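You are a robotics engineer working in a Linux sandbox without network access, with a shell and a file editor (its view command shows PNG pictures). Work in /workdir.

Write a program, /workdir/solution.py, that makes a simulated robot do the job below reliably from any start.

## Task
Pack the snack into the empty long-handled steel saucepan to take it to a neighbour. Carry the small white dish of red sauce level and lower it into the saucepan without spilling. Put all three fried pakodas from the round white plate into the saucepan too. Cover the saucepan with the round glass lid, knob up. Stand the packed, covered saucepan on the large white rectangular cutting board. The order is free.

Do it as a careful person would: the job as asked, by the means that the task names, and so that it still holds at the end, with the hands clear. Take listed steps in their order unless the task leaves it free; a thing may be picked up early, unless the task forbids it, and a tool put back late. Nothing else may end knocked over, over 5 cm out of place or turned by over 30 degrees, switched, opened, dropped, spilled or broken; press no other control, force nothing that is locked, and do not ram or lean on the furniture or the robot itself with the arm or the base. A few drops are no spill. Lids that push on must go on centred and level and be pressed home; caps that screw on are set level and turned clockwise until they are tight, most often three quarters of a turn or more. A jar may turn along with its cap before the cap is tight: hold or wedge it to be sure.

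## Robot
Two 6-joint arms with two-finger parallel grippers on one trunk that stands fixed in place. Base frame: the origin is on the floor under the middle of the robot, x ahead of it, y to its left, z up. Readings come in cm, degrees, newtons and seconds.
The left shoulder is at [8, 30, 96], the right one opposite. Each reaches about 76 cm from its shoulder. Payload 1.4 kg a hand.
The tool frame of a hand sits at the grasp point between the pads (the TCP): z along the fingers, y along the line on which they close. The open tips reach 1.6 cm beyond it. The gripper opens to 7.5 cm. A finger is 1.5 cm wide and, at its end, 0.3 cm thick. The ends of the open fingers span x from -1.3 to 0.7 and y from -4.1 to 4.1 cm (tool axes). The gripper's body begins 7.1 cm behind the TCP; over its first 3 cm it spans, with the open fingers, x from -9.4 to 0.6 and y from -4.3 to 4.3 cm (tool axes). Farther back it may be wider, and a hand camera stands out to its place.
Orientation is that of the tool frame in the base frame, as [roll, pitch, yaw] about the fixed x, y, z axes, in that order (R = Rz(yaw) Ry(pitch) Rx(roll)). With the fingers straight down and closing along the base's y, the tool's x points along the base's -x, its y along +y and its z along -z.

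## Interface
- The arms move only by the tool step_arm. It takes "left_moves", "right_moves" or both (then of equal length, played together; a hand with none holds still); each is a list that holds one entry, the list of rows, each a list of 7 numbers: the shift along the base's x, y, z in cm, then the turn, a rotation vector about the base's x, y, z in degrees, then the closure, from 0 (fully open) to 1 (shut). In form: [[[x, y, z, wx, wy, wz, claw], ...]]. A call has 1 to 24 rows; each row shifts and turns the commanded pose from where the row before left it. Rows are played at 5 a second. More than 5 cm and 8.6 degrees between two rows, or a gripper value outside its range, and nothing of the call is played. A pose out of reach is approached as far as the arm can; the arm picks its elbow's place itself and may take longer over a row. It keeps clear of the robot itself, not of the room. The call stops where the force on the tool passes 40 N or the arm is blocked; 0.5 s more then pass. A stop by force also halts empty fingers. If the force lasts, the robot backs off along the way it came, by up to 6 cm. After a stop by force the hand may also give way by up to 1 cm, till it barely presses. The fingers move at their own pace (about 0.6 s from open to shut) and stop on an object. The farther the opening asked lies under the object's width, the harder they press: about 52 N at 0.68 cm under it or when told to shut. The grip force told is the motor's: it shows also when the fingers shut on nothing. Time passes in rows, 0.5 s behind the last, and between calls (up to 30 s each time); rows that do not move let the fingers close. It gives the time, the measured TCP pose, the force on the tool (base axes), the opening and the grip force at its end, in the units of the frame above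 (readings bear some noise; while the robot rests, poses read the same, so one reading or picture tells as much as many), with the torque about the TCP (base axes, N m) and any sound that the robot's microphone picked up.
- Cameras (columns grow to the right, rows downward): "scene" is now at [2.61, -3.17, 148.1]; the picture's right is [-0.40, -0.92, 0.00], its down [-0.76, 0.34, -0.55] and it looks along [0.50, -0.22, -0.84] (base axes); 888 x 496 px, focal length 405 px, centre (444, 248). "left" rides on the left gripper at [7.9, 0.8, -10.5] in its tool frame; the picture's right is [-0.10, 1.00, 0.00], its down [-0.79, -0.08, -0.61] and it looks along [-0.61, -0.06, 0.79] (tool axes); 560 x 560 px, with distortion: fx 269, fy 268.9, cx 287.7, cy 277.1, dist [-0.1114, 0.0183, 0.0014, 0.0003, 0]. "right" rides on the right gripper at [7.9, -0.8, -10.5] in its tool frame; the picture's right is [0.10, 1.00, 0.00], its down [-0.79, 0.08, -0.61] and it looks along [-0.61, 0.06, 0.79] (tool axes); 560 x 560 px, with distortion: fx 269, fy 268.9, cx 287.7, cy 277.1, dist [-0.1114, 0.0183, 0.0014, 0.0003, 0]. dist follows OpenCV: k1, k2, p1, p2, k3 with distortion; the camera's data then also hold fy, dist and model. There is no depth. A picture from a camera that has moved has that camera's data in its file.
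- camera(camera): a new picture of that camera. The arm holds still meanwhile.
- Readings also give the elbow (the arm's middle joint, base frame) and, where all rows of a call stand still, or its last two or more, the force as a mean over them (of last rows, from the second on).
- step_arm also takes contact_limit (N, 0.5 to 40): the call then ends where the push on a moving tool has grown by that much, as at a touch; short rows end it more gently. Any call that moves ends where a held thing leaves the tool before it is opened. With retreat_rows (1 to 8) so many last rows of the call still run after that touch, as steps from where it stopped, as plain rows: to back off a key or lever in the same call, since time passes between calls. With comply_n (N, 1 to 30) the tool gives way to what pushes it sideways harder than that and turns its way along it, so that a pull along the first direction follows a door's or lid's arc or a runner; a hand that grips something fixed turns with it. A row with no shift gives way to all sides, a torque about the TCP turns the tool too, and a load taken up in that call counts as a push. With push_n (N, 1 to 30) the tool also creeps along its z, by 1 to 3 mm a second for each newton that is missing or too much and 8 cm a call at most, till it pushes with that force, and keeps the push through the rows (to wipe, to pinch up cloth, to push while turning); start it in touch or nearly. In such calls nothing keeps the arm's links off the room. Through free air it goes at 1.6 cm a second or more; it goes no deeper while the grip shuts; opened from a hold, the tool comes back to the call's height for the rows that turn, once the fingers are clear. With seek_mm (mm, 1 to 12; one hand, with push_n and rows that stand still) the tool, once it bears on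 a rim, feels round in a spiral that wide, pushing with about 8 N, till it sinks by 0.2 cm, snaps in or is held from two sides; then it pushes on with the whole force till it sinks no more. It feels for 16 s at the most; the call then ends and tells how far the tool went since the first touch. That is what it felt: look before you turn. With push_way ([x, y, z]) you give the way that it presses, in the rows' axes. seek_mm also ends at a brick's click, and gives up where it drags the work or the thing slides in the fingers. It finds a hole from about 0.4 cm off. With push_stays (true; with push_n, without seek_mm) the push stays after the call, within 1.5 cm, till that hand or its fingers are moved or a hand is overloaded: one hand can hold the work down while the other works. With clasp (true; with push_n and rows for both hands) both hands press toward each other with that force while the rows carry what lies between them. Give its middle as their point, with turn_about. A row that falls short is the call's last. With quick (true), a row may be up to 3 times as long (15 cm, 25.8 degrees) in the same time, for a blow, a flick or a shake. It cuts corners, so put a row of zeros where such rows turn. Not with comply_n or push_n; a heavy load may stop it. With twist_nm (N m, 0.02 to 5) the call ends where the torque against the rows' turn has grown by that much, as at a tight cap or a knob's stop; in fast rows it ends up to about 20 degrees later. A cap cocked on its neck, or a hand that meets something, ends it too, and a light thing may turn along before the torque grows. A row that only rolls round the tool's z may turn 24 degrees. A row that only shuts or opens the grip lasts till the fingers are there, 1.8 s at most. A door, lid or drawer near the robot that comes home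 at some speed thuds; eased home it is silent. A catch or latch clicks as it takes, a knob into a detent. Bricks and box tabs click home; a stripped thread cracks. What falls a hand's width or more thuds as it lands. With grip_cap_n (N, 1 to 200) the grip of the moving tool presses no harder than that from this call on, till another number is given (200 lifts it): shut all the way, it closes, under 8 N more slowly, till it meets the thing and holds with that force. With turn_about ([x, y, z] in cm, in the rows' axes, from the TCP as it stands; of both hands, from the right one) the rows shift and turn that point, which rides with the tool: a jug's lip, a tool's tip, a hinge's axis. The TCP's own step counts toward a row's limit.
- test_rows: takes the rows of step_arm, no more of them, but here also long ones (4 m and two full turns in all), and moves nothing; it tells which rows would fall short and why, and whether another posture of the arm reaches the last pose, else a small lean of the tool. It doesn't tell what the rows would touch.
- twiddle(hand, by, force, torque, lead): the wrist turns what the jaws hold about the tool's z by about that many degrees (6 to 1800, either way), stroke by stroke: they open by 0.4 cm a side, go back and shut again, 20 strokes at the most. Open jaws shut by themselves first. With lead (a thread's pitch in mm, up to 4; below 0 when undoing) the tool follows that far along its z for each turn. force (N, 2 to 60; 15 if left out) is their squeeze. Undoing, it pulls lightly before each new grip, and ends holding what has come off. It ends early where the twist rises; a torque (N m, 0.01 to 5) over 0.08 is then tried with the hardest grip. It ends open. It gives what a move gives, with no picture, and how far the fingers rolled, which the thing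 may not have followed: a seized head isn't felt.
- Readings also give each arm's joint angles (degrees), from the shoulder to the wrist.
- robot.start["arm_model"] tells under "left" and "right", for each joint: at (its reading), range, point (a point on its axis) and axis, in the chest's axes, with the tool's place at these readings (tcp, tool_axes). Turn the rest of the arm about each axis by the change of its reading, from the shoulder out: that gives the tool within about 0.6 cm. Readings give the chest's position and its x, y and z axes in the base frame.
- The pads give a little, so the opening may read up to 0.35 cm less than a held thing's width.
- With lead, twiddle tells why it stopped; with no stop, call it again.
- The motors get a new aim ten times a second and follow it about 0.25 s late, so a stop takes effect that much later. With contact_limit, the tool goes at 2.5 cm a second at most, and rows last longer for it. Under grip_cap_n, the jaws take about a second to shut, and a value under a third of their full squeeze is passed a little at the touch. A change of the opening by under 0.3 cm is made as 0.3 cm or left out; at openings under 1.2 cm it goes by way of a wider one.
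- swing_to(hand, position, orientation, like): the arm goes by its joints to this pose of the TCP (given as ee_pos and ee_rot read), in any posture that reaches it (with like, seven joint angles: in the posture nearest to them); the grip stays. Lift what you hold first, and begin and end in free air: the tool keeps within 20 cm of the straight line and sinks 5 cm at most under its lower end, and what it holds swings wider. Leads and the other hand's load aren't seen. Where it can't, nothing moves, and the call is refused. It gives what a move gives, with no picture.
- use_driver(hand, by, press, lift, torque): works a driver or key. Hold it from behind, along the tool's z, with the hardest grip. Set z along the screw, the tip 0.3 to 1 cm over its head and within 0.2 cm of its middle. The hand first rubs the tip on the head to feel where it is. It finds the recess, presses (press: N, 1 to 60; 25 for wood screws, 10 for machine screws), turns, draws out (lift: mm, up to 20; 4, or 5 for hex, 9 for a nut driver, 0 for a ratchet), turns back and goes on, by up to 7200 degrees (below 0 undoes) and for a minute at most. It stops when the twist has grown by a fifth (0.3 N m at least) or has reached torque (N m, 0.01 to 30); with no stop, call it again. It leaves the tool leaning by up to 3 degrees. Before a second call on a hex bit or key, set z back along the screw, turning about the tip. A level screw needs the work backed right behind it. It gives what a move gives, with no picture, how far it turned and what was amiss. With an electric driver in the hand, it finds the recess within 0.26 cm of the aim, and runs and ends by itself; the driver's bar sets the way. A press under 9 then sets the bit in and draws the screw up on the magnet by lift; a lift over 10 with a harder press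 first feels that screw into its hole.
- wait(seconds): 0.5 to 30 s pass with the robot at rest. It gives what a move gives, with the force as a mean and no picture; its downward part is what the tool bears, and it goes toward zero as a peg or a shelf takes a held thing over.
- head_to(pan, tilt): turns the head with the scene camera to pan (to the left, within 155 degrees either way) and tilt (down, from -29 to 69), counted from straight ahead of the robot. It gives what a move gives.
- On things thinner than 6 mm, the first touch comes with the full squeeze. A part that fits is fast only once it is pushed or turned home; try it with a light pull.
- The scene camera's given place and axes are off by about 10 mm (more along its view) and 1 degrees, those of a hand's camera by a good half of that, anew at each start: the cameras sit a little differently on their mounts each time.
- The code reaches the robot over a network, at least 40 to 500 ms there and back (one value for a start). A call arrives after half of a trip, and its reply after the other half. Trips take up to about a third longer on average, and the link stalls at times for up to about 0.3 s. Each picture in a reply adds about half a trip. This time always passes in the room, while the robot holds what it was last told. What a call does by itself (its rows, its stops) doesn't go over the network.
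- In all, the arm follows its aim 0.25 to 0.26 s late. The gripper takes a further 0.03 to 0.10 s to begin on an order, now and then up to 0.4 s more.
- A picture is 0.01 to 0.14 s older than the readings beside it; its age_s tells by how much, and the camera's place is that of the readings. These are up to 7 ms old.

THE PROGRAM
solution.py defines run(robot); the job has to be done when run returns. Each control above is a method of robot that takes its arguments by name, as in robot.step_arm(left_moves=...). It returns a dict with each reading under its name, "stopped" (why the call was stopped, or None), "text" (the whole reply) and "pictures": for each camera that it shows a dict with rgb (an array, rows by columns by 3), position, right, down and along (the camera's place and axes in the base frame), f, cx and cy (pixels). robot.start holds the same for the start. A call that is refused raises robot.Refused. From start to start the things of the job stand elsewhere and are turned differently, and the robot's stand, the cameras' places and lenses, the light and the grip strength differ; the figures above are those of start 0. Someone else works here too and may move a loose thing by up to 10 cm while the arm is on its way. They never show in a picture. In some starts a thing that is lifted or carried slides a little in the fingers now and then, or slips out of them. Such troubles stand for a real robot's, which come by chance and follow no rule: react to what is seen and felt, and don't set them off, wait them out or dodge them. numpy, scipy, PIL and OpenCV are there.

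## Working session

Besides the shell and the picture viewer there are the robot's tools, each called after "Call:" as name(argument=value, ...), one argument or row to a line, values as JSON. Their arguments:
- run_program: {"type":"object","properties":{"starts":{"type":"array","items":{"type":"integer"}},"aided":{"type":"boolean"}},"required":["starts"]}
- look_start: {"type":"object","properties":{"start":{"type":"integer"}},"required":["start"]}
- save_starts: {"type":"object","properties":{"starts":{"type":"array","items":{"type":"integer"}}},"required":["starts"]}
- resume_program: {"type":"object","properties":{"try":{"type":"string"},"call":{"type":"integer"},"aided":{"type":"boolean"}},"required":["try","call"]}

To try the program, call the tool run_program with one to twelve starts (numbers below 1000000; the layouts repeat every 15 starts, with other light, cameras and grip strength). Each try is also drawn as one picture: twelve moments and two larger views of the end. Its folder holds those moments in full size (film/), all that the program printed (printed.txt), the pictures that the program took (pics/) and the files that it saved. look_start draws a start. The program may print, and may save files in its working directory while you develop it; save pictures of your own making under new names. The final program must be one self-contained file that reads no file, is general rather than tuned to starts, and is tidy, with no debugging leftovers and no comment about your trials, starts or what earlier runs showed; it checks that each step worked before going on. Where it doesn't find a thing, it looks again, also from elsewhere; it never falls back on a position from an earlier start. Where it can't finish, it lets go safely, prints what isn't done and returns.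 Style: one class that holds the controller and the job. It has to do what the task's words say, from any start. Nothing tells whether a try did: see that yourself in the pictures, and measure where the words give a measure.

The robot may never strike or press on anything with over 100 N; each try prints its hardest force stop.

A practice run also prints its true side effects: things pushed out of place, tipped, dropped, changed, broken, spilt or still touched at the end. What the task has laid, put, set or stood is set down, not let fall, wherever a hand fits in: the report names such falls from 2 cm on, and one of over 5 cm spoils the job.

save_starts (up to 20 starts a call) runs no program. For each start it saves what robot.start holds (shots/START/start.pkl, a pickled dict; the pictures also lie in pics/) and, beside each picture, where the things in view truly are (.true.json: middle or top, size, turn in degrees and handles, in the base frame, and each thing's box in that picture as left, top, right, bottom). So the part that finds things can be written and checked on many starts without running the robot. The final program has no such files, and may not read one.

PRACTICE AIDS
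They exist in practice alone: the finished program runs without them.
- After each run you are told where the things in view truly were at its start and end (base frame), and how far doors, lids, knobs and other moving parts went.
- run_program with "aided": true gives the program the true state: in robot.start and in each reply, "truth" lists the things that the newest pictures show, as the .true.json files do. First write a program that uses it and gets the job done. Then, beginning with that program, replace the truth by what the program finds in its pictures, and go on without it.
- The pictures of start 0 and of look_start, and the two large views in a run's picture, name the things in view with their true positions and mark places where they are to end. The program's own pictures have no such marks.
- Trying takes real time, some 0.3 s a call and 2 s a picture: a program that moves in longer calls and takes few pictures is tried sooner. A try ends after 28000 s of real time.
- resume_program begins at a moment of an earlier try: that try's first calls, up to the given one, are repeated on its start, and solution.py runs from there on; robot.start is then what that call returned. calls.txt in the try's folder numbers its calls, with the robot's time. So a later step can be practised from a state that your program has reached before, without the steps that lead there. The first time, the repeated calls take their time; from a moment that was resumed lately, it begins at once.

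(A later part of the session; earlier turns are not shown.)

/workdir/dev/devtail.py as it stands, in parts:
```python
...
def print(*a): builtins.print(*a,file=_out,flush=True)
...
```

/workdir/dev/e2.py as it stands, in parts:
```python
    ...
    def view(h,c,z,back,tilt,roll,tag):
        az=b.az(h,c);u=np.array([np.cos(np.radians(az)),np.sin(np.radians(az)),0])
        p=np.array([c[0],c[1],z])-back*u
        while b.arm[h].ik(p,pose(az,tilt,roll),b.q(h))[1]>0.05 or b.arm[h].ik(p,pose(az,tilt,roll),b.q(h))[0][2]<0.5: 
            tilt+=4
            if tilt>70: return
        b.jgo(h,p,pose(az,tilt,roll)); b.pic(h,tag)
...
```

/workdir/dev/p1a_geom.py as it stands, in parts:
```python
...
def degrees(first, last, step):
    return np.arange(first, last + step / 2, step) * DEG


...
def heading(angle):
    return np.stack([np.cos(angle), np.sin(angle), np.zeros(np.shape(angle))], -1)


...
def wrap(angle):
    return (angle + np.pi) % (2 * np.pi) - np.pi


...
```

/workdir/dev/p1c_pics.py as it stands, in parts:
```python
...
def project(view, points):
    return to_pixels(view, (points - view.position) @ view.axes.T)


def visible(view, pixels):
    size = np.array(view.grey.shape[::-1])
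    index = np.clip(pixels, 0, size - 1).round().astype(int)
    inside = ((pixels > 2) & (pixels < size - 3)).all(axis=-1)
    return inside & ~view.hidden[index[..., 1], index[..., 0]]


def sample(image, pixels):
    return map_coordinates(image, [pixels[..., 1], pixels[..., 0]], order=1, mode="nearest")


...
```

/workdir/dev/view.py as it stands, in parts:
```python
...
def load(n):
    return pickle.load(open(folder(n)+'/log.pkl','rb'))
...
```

View /workdir/pics/v.png

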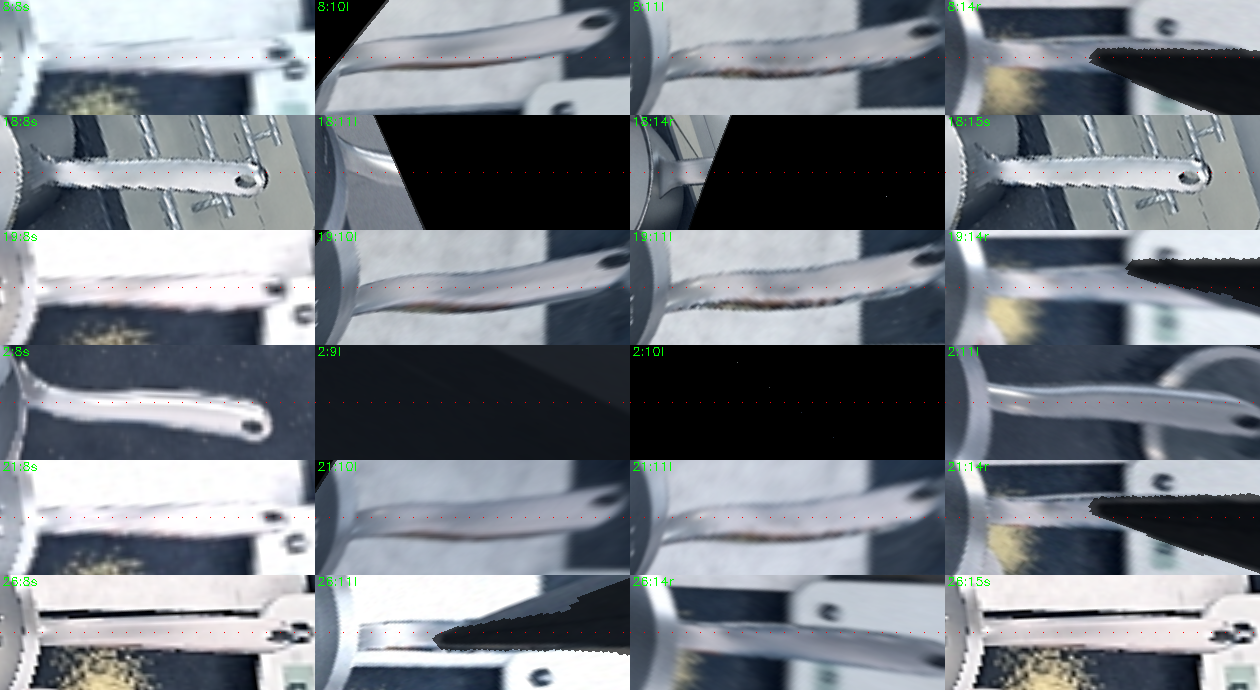

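```bash
cd /workdir/dev; cat > t_hd2.py <<'E'
from off import *
S=pickle.load(open('hd.pkl','rb'))
def hs(view,rim,prof=(1.5,1.0,0.8,0.1),lo=0.6,hi=1.7,seg=4,k=12,base=0.25):
    angles, radii = degrees(0, 359, 1), np.linspace(11, 24, 24)[:, None, None]
    line=rim+radii*heading(angles)-np.interp(radii,[10,14,19,25],prof)*UP
    offsets = np.arange(lo-0.25, hi+0.26, 0.25)[:, None, None, None]
    edges = [];shown=[]
    for side in (-1, 1):
        pixels = project(view, line + offsets * heading(angles + side * np.pi / 2))
        grey, seen = sample(view.grey, pixels), visible(view, pixels)
        step = (grey[2:] - grey[:-2]).reshape(-1, seg, 24//seg, 360)
        step = np.abs(np.median(step, axis=2)).max(axis=0)
        edges.append(step / (step + k));shown.append(seen.all(axis=0).reshape(seg,-1,360).all(axis=1))
    return gaussian_filter1d(((np.minimum(*edges)-base)*shown[0]*shown[1]).mean(axis=0), 1.0, mode="wrap")
def ev(verbose=False,**k):
    m1=[];m2=[];er=[]
    for s,V_ in S:
        yaw=V_[0][3];d=np.abs(wrap((np.arange(360)-yaw)*DEG));near=d<5*DEG;far=d>12*DEG
        sc=[hs(v,rim,**k) for i,v,rim,_ in V_];tot=sum(sc[1:])
        m1.append(sc[-1][near].max()-sc[-1][far].max());m2.append(tot[near].max()-tot[far].max());er.append(d[tot.argmax()]/DEG)
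        if verbose: print(s,yaw,f'head {sc[-1][near].max():.2f}/{sc[-1][far].max():.2f} all {tot[near].max():.2f}/{tot[far].max():.2f} err {er[-1]:.0f}')
    print(k,'head',np.sort(m1)[:3],'all',np.sort(m2)[:4],'err',max(er))
if __name__=='__main__':
  ev(True)
  for k in (dict(prof=(2.0,1.2,0.9,0.1)),dict(prof=(1.2,0.8,0.6,0.0)),dict(lo=0.85,hi=1.4),dict(seg=3),dict(seg=2),dict(k=7),dict(k=20,base=0.15),dict(base=0.35),dict(base=0.18)): ev(**k)
E
python t_hd2.py
```

```text
013_start0 172.0 head 0.57/0.13 all 0.65/0.27 err 1
013_start1 -175.0 head 0.58/0.17 all 0.84/0.32 err 0
013_start12 -168.0 head 0.52/0.21 all 0.52/0.39 err 1
013_start13 176.0 head 0.60/0.22 all 0.70/0.35 err 0
013_start14 150.0 head 0.49/0.20 all 0.78/0.35 err 0
013_start2 -101.0 head 0.63/0.16 all 1.21/0.27 err 1
013_start3 -163.0 head 0.55/0.22 all 0.55/0.26 err 0
013_start4 0.0 head 0.40/0.20 all 1.72/0.41 err 1
013_start5 0.0 head 0.39/0.18 all 1.13/0.23 err 1
013_start7 0.0 head 0.40/0.20 all 1.69/0.34 err 1
013_start8 0.0 head 0.24/0.26 all 1.24/0.41 err 1
013_start9 178.0 head 0.61/0.24 all 0.69/0.23 err 0
014_start0 172.0 head 0.58/0.15 all 0.67/0.25 err 0
014_start16 -175.0 head 0.56/0.14 all 1.00/0.25 err 0
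014_start18 -163.0 head 0.55/0.17 all 0.55/0.16 err 0
014_start19 0.0 head 0.36/0.21 all 1.66/0.44 err 0
014_start2 -101.0 head 0.63/0.16 all 1.22/0.28 err 0
014_start21 0.0 head 0.27/0.21 all 1.35/0.32 err 1
014_start22 0.0 head 0.38/0.22 all 1.54/0.33 err 1
014_start24 178.0 head 0.59/0.26 all 0.83/0.32 err 0
014_start25 0.0 head 0.42/0.13 all 1.50/0.38 err 0
014_start26 0.0 head 0.64/0.20 all 1.23/0.22 err 1
014_start28 176.0 head 0.60/0.19 all 0.71/0.28 err 0
014_start29 150.0 head 0.53/0.15 all 0.80/0.34 err 0
{} head [-0.02  0.06  0.14] all [0.14 0.28 0.35 0.38] err 0.9999999999999887
{'prof': (2.0, 1.2, 0.9, 0.1)} head [0.01 0.08 0.15] all [0.18 0.26 0.36 0.37] err 1.9999999999999774
{'prof': (1.2, 0.8, 0.6, 0.0)} head [-0.04  0.08  0.14] all [0.17 0.29 0.3  0.35] err 0.9999999999999887
{'lo': 0.85, 'hi': 1.4} head [0.05 0.1  0.21] all [0.29 0.4  0.45 0.46] err 0.9999999999999887
{'seg': 3} head [0.03 0.08 0.12] all [0.25 0.3  0.35 0.36] err 0.9999999999999887
{'seg': 2} head [-0.02  0.12  0.12] all [0.23 0.37 0.42 0.43] err 1.9999999999999774
{'k': 7} head [-0.02  0.08  0.15] all [-0.2   0.03  0.09  0.13] err 162.99999999999997
{'k': 20, 'base': 0.15} head [-0.03  0.04  0.12] all [0.09 0.26 0.34 0.36] err 0.9999999999999887
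{'base': 0.35} head [-0.02  0.06  0.14] all [0.41 0.48 0.53 0.53] err 0.9999999999999887
{'base': 0.18} head [-0.02  0.06  0.14] all [-0.07  0.14  0.23  0.25] err 162.99999999999997
```

```bash
cd /workdir/dev; wc -l p*.py devtail.py e8.py; cat mk.sh e8.py ed.py; cat p1a_geom.py
```

```text
  336 p1a_geom.py
  238 p1c_pics.py
  363 p2_core.py
  188 p3_move.py
  128 p4_look.py
  367 p5_job.py
    4 prof.py
   86 devtail.py
    2 e8.py
 1712 total
#!/bin/bash
cd /workdir/dev; cat p[0-9]*.py devtail.py "$@" > ../solution.py
def main(b):
    b.do_job()
def sub(f,a,b,n=1):
    s=open(f).read();assert s.count(a)>=1,(f,a);assert n==0 or s.count(a)==n,(f,a,s.count(a));open(f,'w').write(s.replace(a,b))
def block(f,start,end,new):
    s=open(f).read();i=s.index(start);j=s.index(end,i) if end else len(s);open(f,'w').write(s[:i]+new+s[j:])
G,P,C,M,L,J='p1a_geom.py','p1c_pics.py','p2_core.py','p3_move.py','p4_look.py','p5_job.py'
"""Pack the sauce dish and the pakodas into the saucepan, stand it on the board and cover it.

Lengths are in cm and angles in radians unless a name or a comment says otherwise.
"""
from types import SimpleNamespace

import cv2
import numpy as np
from scipy.fft import fft2, ifft2, next_fast_len
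from scipy.ndimage import gaussian_filter1d, map_coordinates, maximum_filter
from scipy.optimize import least_squares
from scipy.spatial.transform import Rotation

HANDS = ("left", "right")
SIDE = {"left": 1, "right": -1}
JOINTS = [0, 1, 3, 4, 5, 6]
UP = np.array([0.0, 0.0, 1.0])
DOWNWARD = np.diag([-1.0, 1.0, -1.0])
DEG = np.pi / 180

# Radius of each round thing's rim and the rim's height over its foot.
RIMS = {"pan": (8.92, 9.55), "dish": (4.27, 2.95), "plate": (9.96, 1.9), "lid": (9.0, 1.0), "board": (13.0, 1.1)}
DISH_INSIDE, SAUCE_RADIUS, SAUCE_DEPTH = 3.86, 3.57, 1.15
COUNTER_HEIGHT = 87.0
BOARD_SIZE = np.array([26.0, 38.0])
PAN_INSIDE, PAN_FLOOR, HANDLE_END, HANDLE_DROP = 8.0, 0.35, 25.5, 0.8
PLATE_FLOOR = 0.6
PAKODA_RADIUS, PAKODA_MIDDLE = 1.7, 1.25
BATTER = 0.12
PAKODA_IN_HAND = np.array([0.03, 0.0, 0.6])
PAKODAS = 3
KNOB_OVER_RIM, GLASS_RADIUS, LID_ON_PAN = 4.1, 7.9, 8.6
# A lid that misses its seat rides up on that side: by this many centimetres per radian of tilt.
MISS_PER_TILT = 9.7

# How a wall is pinched: its radius at the fingertips, their greatest depth under the rim, the depth
# at which the inner finger bears, and how far the rim stands out over the outer fingertip.
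PINCHES = {"dish": SimpleNamespace(radius=3.9, depth=1.0, bearing=0.1, flare=0.18),
           "pan": SimpleNamespace(radius=8.1, depth=4.1, bearing=0.8, flare=0.58)}
# For each grip: the opening and the height of the approach, the squeeze (N), the openings at which
# the thing counts as held, how far the jaws open to let go, the way per row of a carry, the height
# of the first lift, how far the thing may slide in the fingers, and the room it wants round it.
GRIPS = {"dish": SimpleNamespace(gap=2.2, height=2.8, force=60, widths=(0.1, 0.9), parting=1.3, pace=1.3,
                                 hover=2.3, slide=1.2, room=1.0),
         "pan": SimpleNamespace(gap=4.0, height=5.7, force=60, widths=(0.4, 1.4), parting=2.6, pace=1.3,
                                hover=4.0, slide=3.4, room=2.5),
         "lid": SimpleNamespace(gap=7.0, height=3.0, force=60, widths=(3.3, 4.5), parting=2.8, pace=2.0,
                                hover=2.0, slide=2.0, room=1.0),
         "pakoda": SimpleNamespace(gap=5.4, height=3.5, force=3, widths=(1.9, 4.6), parting=0.8, pace=2.5,
                                   hover=2.5, slide=1.4)}
PACKING_DISTANCE = 48.0
MOST_SETBACKS = 16
TURNS = np.arange(-120, 121, 8) * DEG

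# Sections through a finger: tool z, tool x of its slanted edge, and its thickness.
FINGER = np.array([[1.6, -0.9, 0.3], [0, -2.4, 0.65], [-1.8, -4.1, 1.3], [-2.8, -5.3, 1.7],
                   [-3.6, -6.6, 2.05], [-4.6, -9.4, 2.45], [-6.4, -9.4, 2.7]])
FINGERTIP, FINGER_LENGTH = np.array([0.7, 0.0, 1.6]), 8.7
# Corners of the left hand's fingers in the tool frame with the jaws shut, and the way each
# moves as they open: the two tips, the two outer heels and the end of the rack.
FINGER_CORNERS = np.array([[0.65, 0.17, 1.6], [0.65, -0.17, 1.6], [0.41, 2.53, -6.6],
                           [0.73, -2.39, -6.08], [0.64, -3.39, -6.36]])
FINGER_SIDES = np.array([1, -1, 1, -1, 1])

# Layout of the estimated state: joint offsets, the head camera's error, the counter's height,
# the places of the things, and the part of a hand's pose error that is new in every picture.
STATE = {"left": np.arange(0, 6), "right": np.arange(6, 12), "scene": np.arange(12, 18),
         "counter": np.arange(18, 19), "pan": np.arange(19, 21), "dish": np.arange(21, 23),
         "plate": np.arange(23, 25), "lid": np.arange(25, 27), "play": np.arange(27, 33),
         "board": np.arange(33, 36)}
STATE_SIZE = 36
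PLAY = np.array([0.15, 0.15, 0.2, 0.5 * DEG, 0.5 * DEG, 0.3 * DEG])


class Setback(Exception):
    """A step went wrong in a way that may be put right by looking again and repeating it."""


def needed(plan, name):
    if plan is None:
        raise Setback(f"there is no way to carry the {name} to its place")
    return plan


# ---------------------------------------------------------------------------- geometry

def grid(*ranges):
    return [part.ravel() for part in np.meshgrid(*ranges, indexing="ij")]


def degrees(first, last, step):
    return np.arange(first, last + step / 2, step) * DEG


def turn(vectors):
    """Rotation matrices of rotation vectors."""
    vectors = np.asarray(vectors, float)
    if vectors.ndim == 1:
        return cv2.Rodrigues(vectors)[0]
    return Rotation.from_rotvec(vectors.reshape(-1, 3)).as_matrix().reshape(vectors.shape + (3,))


def turns(axes, *angles):
    """Rotation matrices of turns about these axes, each carried along by the turns before it."""
    angles = np.stack(np.broadcast_arrays(*angles), -1)
    return Rotation.from_euler(axes, angles.reshape(-1, 3)).as_matrix().reshape(angles.shape + (3,))


def turn_between(start, end):
    """Rotation vectors, in base axes, that take orientations to others."""
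    change = end @ np.swapaxes(start, -1, -2)
    return Rotation.from_matrix(change.reshape(-1, 3, 3)).as_rotvec().reshape(change.shape[:-1])


def nearest_rotation(matrix):
    u, _, vt = np.linalg.svd(np.asarray(matrix, float))
    return u @ vt


def heading(angle):
    return np.stack([np.cos(angle), np.sin(angle), np.zeros(np.shape(angle))], -1)


def bearing(vector):
    return np.arctan2(vector[..., 1], vector[..., 0])


def wrap(angle):
    return (angle + np.pi) % (2 * np.pi) - np.pi


def flat(vector):
    return np.hypot(vector[..., 0], vector[..., 1])


def length(vector):
    return np.linalg.norm(vector, axis=-1)


def at_height(point, z):
    return np.array([point[0], point[1], z])


def placed(points, position, rot):
    """Points of a body at one pose or at many."""
    return position[..., None, :] + points @ np.swapaxes(rot, -1, -2)


def leaning(azimuth, tilt, roll=0.0):
    """Tool orientation: fingers down, rolled about the vertical, then leaned toward an azimuth."""
    return turns("ZYZ", azimuth, -tilt, roll) @ DOWNWARD


def carried(position, rot, start, end, angle):
    """The tool pose after what it holds has gone from one place to another, turning about the vertical."""
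    spin = turns("ZYZ", angle, 0, 0)
    return end + (spin @ (position - start)[..., None])[..., 0], spin @ rot


def between(positions, rots, steps):
    """Poses along paths that run straight from key pose to key pose."""
    if steps == 1 or positions.shape[1] == 1:
        return positions, rots
    shares = np.arange(steps)[:, None] / steps
    inner = positions[:, :-1, None] + shares * np.diff(positions, axis=1)[:, :, None]
    turned = turn(shares * turn_between(rots[:, :-1], rots[:, 1:])[:, :, None]) @ rots[:, :-1, None]
    return (np.hstack([inner.reshape(len(rots), -1, 3), positions[:, -1:]]),
            np.hstack([turned.reshape(len(rots), -1, 3, 3), rots[:, -1:]]))


def straight_rows(start, end, pace):
    """Rows of shifts and turns (degrees) from one pose to another, slower at both ends."""
    way = np.r_[end[0] - start[0], turn_between(start[1], end[1]) / DEG]
    count = max(length(way[:3]) / pace, length(way[3:]) / min(3.5 * pace, 8.0))
    speeds = np.ones(1) if count < 0.7 else np.r_[0.4, np.ones(int(np.ceil(count - 0.8))), 0.4]
    return list(np.outer(speeds / speeds.sum(), way)) if count > 0.02 else []


def circle(radius, count=72):
    return radius * heading(np.linspace(0, 2 * np.pi, count, endpoint=False))


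def pinch_pose(name, rim, azimuth, side, tilt):
    """The tool pose that pinches the left (side 1) or right (-1) wall of a vessel, with the
    fingers flat on the wall and leaning toward an azimuth."""
    pinch = PINCHES[name]
    depth = np.minimum(pinch.depth, FINGER_LENGTH * np.cos(tilt) - 1.4)
    rise, width = depth - pinch.bearing, FINGERTIP[0] - FINGER[0, 1]
    front = np.minimum(rise / np.tan(tilt),
                       width * np.cos(tilt) + (rise - width * np.sin(tilt)) * np.tan(43 * DEG - tilt))
    ahead = np.asarray((rise * np.tan(tilt) - front) / 2)[..., None] * heading(azimuth)
    rot = turns("ZXY", azimuth, -side * np.arctan(pinch.flare / depth), -tilt) @ DOWNWARD
    tip = rim + pinch.radius * heading(azimuth + side * np.pi / 2) + ahead - np.multiply.outer(depth, UP)
    return tip - rot @ FINGERTIP, rot


# ---------------------------------------------------------------------------- arms

def read_arm(model, chest):
    axes = np.array(model["axis"], float)[JOINTS]
    axes /= length(axes)[:, None]
    points = np.array(model["point"])[JOINTS] + chest
    tcp, tool = np.array(model["tcp"]) + chest, nearest_rotation(np.array(model["tool_axes"]).T)
    wrist = points[5] + axes[5] * ((points[4] - points[5]) @ axes[5])
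    return SimpleNamespace(at=np.array(model["at"])[JOINTS] * DEG, limits=np.array(model["range"])[JOINTS] * DEG,
                           points=points, axes=axes, tcp=tcp, tool=tool, wrist=(tcp - wrist) @ tool,
                           links=length(np.diff([*points[1:4], wrist], axis=0)))


def forward(arm, joints):
    """Tool position, tool orientation, Jacobian and the joints' places at these joint angles."""
    rot, shift, axes, points = np.eye(3), np.zeros(3), [], []
    for axis, point, angle in zip(arm.axes, arm.points, joints - arm.at):
        axes.append(rot @ axis)
        points.append(rot @ point + shift)
        rot = rot @ turn(axis * angle)
        shift = points[-1] - rot @ point
    tcp = rot @ arm.tcp + shift
    return tcp, rot @ arm.tool, np.hstack([np.cross(axes, tcp - np.array(points)), axes]).T, points


def inverse(arm, position, rot, joints):
    """Joint angles nearest to a tool pose, and by how much they miss it."""
    scale = np.array([1, 1, 1, 20, 20, 20.0])
    for _ in range(40):
        tcp, tool, jacobian, _ = forward(arm, joints)
        miss = scale * np.r_[position - tcp, turn_between(tool, rot)]
        if length(miss) < 0.01:
            break
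        jacobian = jacobian * scale[:, None]
        step = np.linalg.solve(jacobian.T @ jacobian + np.eye(6), jacobian.T @ miss)
        moved = np.clip(joints + step * min(1, 0.5 / np.abs(step).max()), *arm.limits.T)
        if np.abs(moved - joints).max() < 1e-4:
            break
        joints = moved
    return joints, length(miss)


def posture(arm, position, rot):
    """For tool poses: the distance from shoulder to wrist, and the wrist's pitch, yaw and roll."""
    upper, fore, short = arm.links
    wrist = position - rot @ arm.wrist - arm.points[0]
    out = heading(bearing(wrist))
    along = rot[..., 2]
    lean = np.arctan2((along * out).sum(-1), -along[..., 2])
    shoulder = arm.points[1] - arm.points[0]
    ahead = flat(wrist) - flat(shoulder) - short * np.sin(lean)
    above = wrist[..., 2] - shoulder[2] + short * np.cos(lean)
    span = np.hypot(ahead, above)
    slope = np.arctan2(above, ahead) - np.arccos(np.clip((fore ** 2 + span ** 2 - upper ** 2) / (2 * fore * span), -1, 1))
    across = out * np.cos(lean)[..., None] + UP * np.sin(lean)[..., None]
    return (span, slope - lean, np.arcsin(np.clip(np.cross(out, along)[..., 2], -1, 1)),
            np.arccos(np.clip(-(rot[..., 0] * across).sum(-1), -1, 1)))


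def reach_to_spare(arm, offsets, position, rot):
    """How far tool poses lie inside the range in which the arm moves steadily, with the elbow
    well bent and the wrist off its stops; 5 degrees at the wrist count as a centimetre."""
    upper, fore, _ = arm.links
    span, pitch, yaw, roll = posture(arm, position, rot)
    known_span, known_pitch = posture(arm, arm.tcp, arm.tool)[:2]
    known_bend = np.arccos((known_span ** 2 - upper ** 2 - fore ** 2) / (2 * upper * fore))
    least_bend = max(known_bend - arm.at[2] + offsets[2] + 37 * DEG, 16 * DEG)
    longest = np.sqrt(upper ** 2 + fore ** 2 + 2 * upper * fore * np.cos(least_bend))
    pitch = pitch - known_pitch + arm.at[3] - offsets[3]
    wrist = np.min([arm.limits[3, 1] - np.abs(pitch), 75 * DEG - np.abs(yaw), arm.limits[5, 1] - 3 * DEG - roll], axis=0)
    return np.min([longest - span, span - 24, wrist / (5 * DEG) - 1], axis=0)


# ---------------------------------------------------------------------------- clearance

def spaced(first, last, spacing):
    return np.linspace(first, last, int(np.ceil(abs(last - first) / spacing)) + 1)


def hand_points(gap, mount, spacing):
    """Points on the outside of the fingers, the gripper's body and its camera, in the tool frame."""
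    points = []
    for z in np.r_[spaced(1.6, -4.6, spacing), -6.4]:
        edge, thick = (np.interp(-z, -FINGER[:, 0], FINGER[:, k]) for k in (1, 2))
        for x in spaced(FINGERTIP[0], edge, spacing):
            y = gap / 2 + (thick if z < -4.5 else np.interp(x, [edge, edge / 2], [min(thick, 0.6), thick]))
            points += [[x, y, z], [x, -y, z]]
    points += [[x, y, -7.1] for x in spaced(-9.4, 0.6, spacing) for y in (-4.3, 4.3)]
    points += [[x, y, z] for x, z in ((-9.4, -6.4), (0.6, -7.1), (-1.3, -16)) for y in spaced(-4.3, 4.3, spacing)]
    points += [[x, 0, -11.5] for x in spaced(-1, 7, spacing)]
    camera = np.stack(grid([-1.3, 0, 1.3], [-1.3, 1.3], [0, -1.3, -2.6]), 1) @ mount.axes + mount.position
    return np.vstack([points, camera])


def fingertip_rise(points, rots, margin):
    """How much higher than usual a hand must be at a pakoda to keep a margin over the floor."""
    return np.maximum(margin - PAKODA_MIDDLE - ((points - PAKODA_IN_HAND) @ rots[:, 2].T).min(axis=0), 0)


def thing_points(name, handle=0.0):
    """Points on the outside of a thing, from the middle of its rim or, for a pakoda, from its own."""
    if name == "pakoda":
        return np.vstack([circle(PAKODA_RADIUS, 12), -PAKODA_MIDDLE * UP])
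    radius, height = RIMS[name]
    points = np.vstack([circle(radius, 24), circle(2.3 if name == "dish" else 8.2, 24) - height * UP])
    if name == "pan":
        points = np.vstack([points, np.outer(spaced(11, HANDLE_END, 2), heading(handle)) - 1.5 * UP])
    return points


def upright(middle, radius, top, hollow=-np.inf, end=None):
    """An obstacle that stands on the counter: a disc, a ring, or a bar from its middle to an end."""
    return SimpleNamespace(middle=middle[:2], radius=radius, top=top, hollow=hollow,
                           run=None if end is None else (end - middle)[:2])


def clearance(points, obstacles, enough=3.5):
    """The least distance of a body's points from the obstacles; negative where they overlap."""
    def radial(x, y):
        x, y = x - float(thing.middle[0]), y - float(thing.middle[1])
        if thing.run is not None:
            run_x, run_y = map(float, thing.run)
            share = np.clip((x * run_x + y * run_y) / (run_x ** 2 + run_y ** 2), 0, 1)
            x, y = x - share * run_x, y - share * run_y
        return np.sqrt(x * x + y * y)

    x, y, z = np.moveaxis(points.reshape(-1, *points.shape[-2:]), 2, 0).astype(np.float32, order="C")
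    middle_x, middle_y, lowest = x.mean(axis=1), y.mean(axis=1), z.min(axis=1)
    size = np.sqrt((x - middle_x[:, None]) ** 2 + (y - middle_y[:, None]) ** 2).max(axis=1)
    least = np.full(len(x), enough)
    for thing in obstacles:
        near = np.maximum(radial(middle_x, middle_y) - size - thing.radius, lowest - thing.top) < least
        if near.any():
            away, over = radial(x[near], y[near]), z[near] - float(thing.top)
            aside = np.maximum(thing.hollow - away, away - thing.radius)
            distance = np.sqrt(np.maximum(aside, 0) ** 2 + np.maximum(over, 0) ** 2) + np.minimum(np.maximum(aside, over), 0)
            least[near] = np.minimum(least[near], distance.min(axis=1))
    return least.reshape(points.shape[:-2])
```

```bash
cd /workdir/dev; cat p1c_pics.py
```

```text
# ---------------------------------------------------------------------------- pictures

def read_picture(picture):
    """A picture with its camera's data, and images in which the sauce and the batter stand out bright."""
    rgb = cv2.GaussianBlur(picture["rgb"].astype(np.float32), (0, 0), 0.8)
    grey = rgb.mean(axis=2)
    white = np.percentile(grey, 98)
    cast = np.median(rgb[(grey > 0.7 * white) & (grey <= 0.95 * white)], axis=0)
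    red, green, blue = np.moveaxis(rgb * cast.mean() / cast, 2, 0)
    sauce = 150 * np.maximum(red - green - np.maximum(green - blue, 0), 0) / (red + 40)
    batter = (np.minimum(red, green) - blue - np.maximum(red - 1.25 * green, 0)) / (green + 40)
    return SimpleNamespace(rgb=picture["rgb"], grey=grey, white=white, hidden=np.zeros(grey.shape, bool),
                           coloured={"dish": sauce, "pakoda": batter},
                           position=np.array(picture["position"], float),
                           axes=nearest_rotation([picture[k] for k in ("right", "down", "along")]),
                           focal=np.array([picture["f"], picture.get("fy", picture["f"])], float),
                           centre=np.array([picture["cx"], picture["cy"]], float),
                           lens=np.array(picture.get("dist", np.zeros(5)), float))


def to_pixels(view, points):
    """Pixels of points given in the camera's own axes."""
    depth = np.maximum(points[..., 2], 1e-2)
    x, y = points[..., 0] / depth, points[..., 1] / depth
    k1, k2, p1, p2, k3 = view.lens
    r2 = np.minimum(x * x + y * y, 4.0)
    gain = 1 + r2 * (k1 + r2 * (k2 + r2 * k3))
    return view.centre + view.focal * np.stack([x * gain + 2 * p1 * x * y + p2 * (r2 + 2 * x * x),
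                                                y * gain + 2 * p2 * x * y + p1 * (r2 + 2 * y * y)], -1)


def project(view, points):
    return to_pixels(view, (points - view.position) @ view.axes.T)


def visible(view, pixels):
    size = np.array(view.grey.shape[::-1])
    index = np.clip(pixels, 0, size - 1).round().astype(int)
    inside = ((pixels > 2) & (pixels < size - 3)).all(axis=-1)
    return inside & ~view.hidden[index[..., 1], index[..., 0]]


def sample(image, pixels):
    return map_coordinates(image, [pixels[..., 1], pixels[..., 0]], order=1, mode="nearest")


def plan_view(view, name, middle, half, cell):
    """A thing's image as seen from straight above, on the level plane through a point."""
    count = next_fast_len(int(2 * half / cell))
    steps = (np.arange(count) - count / 2) * cell
    points = middle + np.stack(np.meshgrid(steps, steps, [0.0], indexing="ij"), -1)[:, :, 0]
    pixels = project(view, points)
    image = cv2.remap(view.coloured.get(name, view.grey), np.clip(pixels, -9, 2000).astype(np.float32), None,
                      cv2.INTER_LINEAR, borderMode=cv2.BORDER_REPLICATE)
    return SimpleNamespace(points=points, image=image, cell=cell, seen=visible(view, pixels))


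def silhouette(name, eye, yaw=0.0):
    """The anticlockwise outline of a thing seen from a point, both relative to the middle of its rim.
    For the dish it is the outline of the sauce, as far as the rim leaves that in view."""
    if name == "board":
        sides = heading(yaw + np.repeat(np.arange(4), 18) * np.pi / 2)
        out, along = np.repeat(np.tile([BOARD_SIZE, BOARD_SIZE[::-1]], (2, 1)), 18, axis=0).T[..., None] / 2
        points = sides * out + np.cross(UP, sides) * (along - 2) * np.tile(np.linspace(-1, 1, 18), 4)[:, None]
        return points - RIMS[name][1] * UP * (((eye - points) * sides).sum(axis=1) > 0)[:, None]
    if name == "dish":
        points = circle(SAUCE_RADIUS) - SAUCE_DEPTH * UP
        points = points + (eye - points) * SAUCE_DEPTH / (max(eye[2], 0.5) + SAUCE_DEPTH)
        return points * np.minimum(1, DISH_INSIDE / flat(points))[:, None]
    return circle(RIMS[name][0])


def outline_responses(plan, outlines):
    """For each outline, how well the edges of a plan view run along it when it lies at each cell."""
    down, across = np.gradient(cv2.GaussianBlur(plan.image, (0, 0), 0.25 / plan.cell), plan.cell)
    spectrum = fft2((down + 1j * across) ** 2 * plan.seen / (down ** 2 + across ** 2 + 20 ** 2))
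    responses = []
    for outline in outlines:
        normals = -np.exp(2j * bearing(np.roll(outline, -1, axis=0) - np.roll(outline, 1, axis=0)))
        kernel = np.zeros(spectrum.shape, np.complex64)
        np.add.at(kernel, tuple(np.round(outline[:, :2] / plan.cell).astype(int).T), normals / len(outline))
        responses.append(ifft2(spectrum * fft2(kernel).conj()).real)
    return np.array(responses)


def peaks(response, spacing, least):
    """The cells of a response's local maxima, the highest first."""
    cells = np.argwhere((response == maximum_filter(response, spacing)) & (response > least))
    return [tuple(cell) for cell in cells[np.argsort(-response[tuple(cells.T)])]]


def find_edges(view, name, pixels, units, span):
    """For each point of an outline: its outward normal, as long as its unit, the offset of the
    nearby edge from bright to dark along it, whether that edge is clear, and whether the place
    is in view. Before something white, steel may be the darker side."""
    tangent = np.roll(pixels, -1, axis=0) - np.roll(pixels, 1, axis=0)
    normal = np.stack([-tangent[:, 1], tangent[:, 0]], 1) * (units / (flat(tangent) + 1e-9))[:, None]
    offsets = np.arange(-span, span + 0.01, 0.5)
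    line = pixels[:, None] + offsets[:, None] * normal[:, None]
    image = view.coloured.get(name, view.grey)
    step = sample(image, line - 0.75 * normal[:, None]) - sample(image, line + 0.75 * normal[:, None])
    if name in ("pan", "lid"):
        beyond = np.min([sample(image, line + out * normal[:, None]) for out in (1.5, 4, 7)], axis=0)
        step = np.where(beyond > 0.62 * view.white, np.abs(step), step)
    best = (step * (1 - 0.3 * (offsets / span) ** 2)).argmax(axis=1)
    inner = np.clip(best, 1, len(offsets) - 2)
    before, at, after = (step[np.arange(len(pixels)), inner + k] for k in (-1, 0, 1))
    offset = offsets[inner] + 0.25 * np.clip((before - after) / (before - 2 * at + after - 1e-9), -2, 2)
    in_view = visible(view, line).all(axis=1)
    return normal, offset, in_view & (at > 5) & (best == inner), in_view


def fit_outline(view, name, outline, guess, mean, cov, free, spans):
    """Fit the free values of a state with a Gaussian prior, so that outline(state), a closed row
    of points in camera axes, lies on the picture's edges. Offsets count in pixels or, close to
    the camera, in larger units."""
    state = guess.copy()
    for span in spans:
        points = outline(state)
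        pixels, units = to_pixels(view, points), np.clip(20 / length(points), 1, 2.5)
        normal, offset, clear, in_view = find_edges(view, name, pixels, units, span)
        slopes = np.zeros((len(pixels), len(state)))
        for k in free:
            nudged = state.copy()
            nudged[k] += 1e-4
            slopes[:, k] = ((to_pixels(view, outline(nudged)) - pixels) * normal).sum(axis=1) / units ** 2 / 1e-4
        rest, prior = offset, np.linalg.inv(cov)
        for scale in (span / 2, span / 3, span / 4, span / 5):
            weight = clear / (1 + (rest / scale) ** 2) ** 2 / max(1.0, span / 3) ** 2
            information = prior + slopes.T @ (weight[:, None] * slopes)
            step = np.linalg.solve(information, slopes.T @ (weight * offset) + prior @ (mean - state))
            rest = offset - slopes @ step
        state = state + step
    on_edge = clear & (np.abs(rest) < 1.2)
    return SimpleNamespace(state=state, cov=np.linalg.inv(information), support=on_edge.mean(),
                           match=on_edge.sum() / max(in_view.sum(), 1))


def fit_lid(view, seat):
    """How the lid lies on the saucepan, from both edges of its steel band: the first three values
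    of the fit are its shift from the seat, the other two its tilt about x and y."""
    band = np.vstack([circle(RIMS["lid"][0], 60), circle(GLASS_RADIUS, 60)[::-1] + 0.1 * UP])
    cov = np.diag(np.square([2, 2, 0.6, 10 * DEG, 10 * DEG]))

    def outline(state):
        return (placed(band, seat + state[:3], turn(np.r_[state[3:], 0])) - view.position) @ view.axes.T

    guesses = [np.r_[miss * way[:2], rise, tilt * DEG * np.cross(way, UP)[:2]] for way in circle(1, 8)
               for miss, rise, tilt in ((0.4, 0, 0), (1.1, 0.4, 6), (1.6, 0.4, 9), (2.4, 0.6, 14), (3.5, 0.7, 0))]
    fits = [fit_outline(view, "lid", outline, guess, np.zeros(5), cov, range(5), (10, 6, 4, 3)) for guess in guesses]
    return max(fits, key=lambda fit: fit.support)


def looks_like(view, name, rim):
    """Whether what lies inside a rim at this place looks like the thing of that name."""
    def inside(image, *shares, rise=0.0):
        pixels = project(view, rim + rise * UP + np.vstack([circle(RIMS[name][0] * share, 36) for share in shares]))
        pixels = pixels[visible(view, pixels)]
        return sample(image, pixels) if len(pixels) > 10 else np.array([np.nan])

    if name == "dish":
        return np.percentile(inside(view.coloured[name], 0.2, 0.4, 0.6), 70) > 35
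    if name == "lid":
        return np.median(inside(view.grey, 0.05, 0.1, rise=KNOB_OVER_RIM)) < 0.45 * view.white
    low, middle = np.percentile(inside(view.grey, 0.45, 0.6, 0.75, 0.82), [20, 50]) / view.white
    if name == "pan":
        return low < 0.7 and middle > 0.2 and np.percentile(inside(view.coloured["pakoda"], 0.3, 0.6, 0.8), 70) < 2 * BATTER
    return low > 0.6


def handle_scores(view, rim):
    """For each whole degree round the saucepan, how clearly a pair of edges runs outward there."""
    angles, radii = degrees(0, 359, 1), np.linspace(11.5, HANDLE_END - 1.5, 24)[:, None, None]
    offsets = np.arange(0.4, 1.9, 0.25)[:, None, None, None]
    edges = []
    for side in (-1, 1):
        aside = offsets * heading(angles + side * np.pi / 2)
        pixels = project(view, rim - HANDLE_DROP * UP + radii * heading(angles) + aside)
        grey, seen = sample(view.grey, pixels), visible(view, pixels)
        step = (grey[2:] - grey[:-2]) * (seen[2:] & seen[:-2])
        step = np.abs(np.median(step.reshape(-1, 3, 8, 360), axis=2)).max(axis=0)
        edges.append(step / (step + 15))
    return gaussian_filter1d(np.minimum(*edges).mean(axis=0), 1.5, mode="wrap")


def find_pakodas(view, middle, radius):
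    """The middles of the pakodas that lie within a radius of a point, at that point's height."""
    plan = plan_view(view, "pakoda", middle, radius + 4, 0.15)
    batter = ((plan.image > BATTER) & plan.seen).astype(np.uint8)
    batter = cv2.morphologyEx(batter, cv2.MORPH_CLOSE, cv2.getStructuringElement(cv2.MORPH_ELLIPSE, (5, 5)))
    thickness = plan.cell * cv2.GaussianBlur(cv2.distanceTransform(batter, cv2.DIST_L2, 5), (0, 0), 1.5)
    cores = []
    for cell in peaks(thickness, int(1.6 / plan.cell), 0.75):
        if all(flat(plan.points[cell] - other) > 2.3 for other in cores):
            cores.append(plan.points[cell])
    if not cores:
        return []
    points, colours = plan.points[batter > 0], plan.image[batter > 0]
    distances = flat(points - np.array(cores)[:, None])
    blobs = (distances == distances.min(axis=0)) & (distances < 2.3)
    found = [points[blob].mean(axis=0) for blob in blobs if colours[blob].mean() > 1.5 * BATTER]
    return [place for place in found if flat(place - middle) < radius]


def gripper_outline(view):
    """The dark gripper against a bright background: its mask and its contour."""
    large = cv2.resize(view.rgb.max(axis=2).astype(np.float32), None, fx=4, fy=4, interpolation=cv2.INTER_CUBIC)
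    dark = cv2.morphologyEx((large < 100).astype(np.uint8), cv2.MORPH_OPEN, np.ones((7, 7)))
    labels = cv2.connectedComponents(dark)[1]
    body = (labels == labels[int(0.9 * len(labels)), labels.shape[1] // 2]).astype(np.uint8)
    contour = max(cv2.findContours(body, cv2.RETR_EXTERNAL, cv2.CHAIN_APPROX_NONE)[0], key=len)
    return body[2::4, 2::4], contour[:, 0] / 4 - 0.375


def fit_mount(view, side, gap, position, axes):
    """The hand camera's true place and axes in the tool frame, from the corners of the fingers."""
    corners = (FINGER_CORNERS + np.outer(FINGER_SIDES, [0, gap / 2, 0])) * [1, side, 1]
    ways = np.array([[0, -1], [0, -1], [1, 0], [-1, 0], [-0.7, -0.7]]) * [side, 1]
    contour = gripper_outline(view)[1]

    def expected(x):
        return to_pixels(view, (corners - position - x[:3] @ axes) @ (turn(x[3:]) @ axes).T)

    x = np.zeros(6)
    for windows in ([45, 45, 70, 70, 0], [12, 12, 20, 20, 14]):
        found, weight = expected(x), np.zeros((5, 1))
        for k, window in enumerate(windows):
            near = contour[flat(contour - found[k]) < window]
            if len(near):
                reach = near @ ways[k]
                found[k], weight[k] = near[reach > reach.max() - 0.6].mean(axis=0), 2 if k < 2 else 1
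        fit = least_squares(lambda x: np.r_[(weight * (expected(x) - found)).ravel(),
                                            x / [0.35, 0.35, 0.8, 0.007, 0.007, 0.007]], x, loss="soft_l1")
        x = fit.x
    good = weight.all() and np.sort(np.abs(fit.fun[:10]))[-3] < 1.5
    return SimpleNamespace(position=position + x[:3] @ axes, axes=turn(x[3:]) @ axes, good=good)
```

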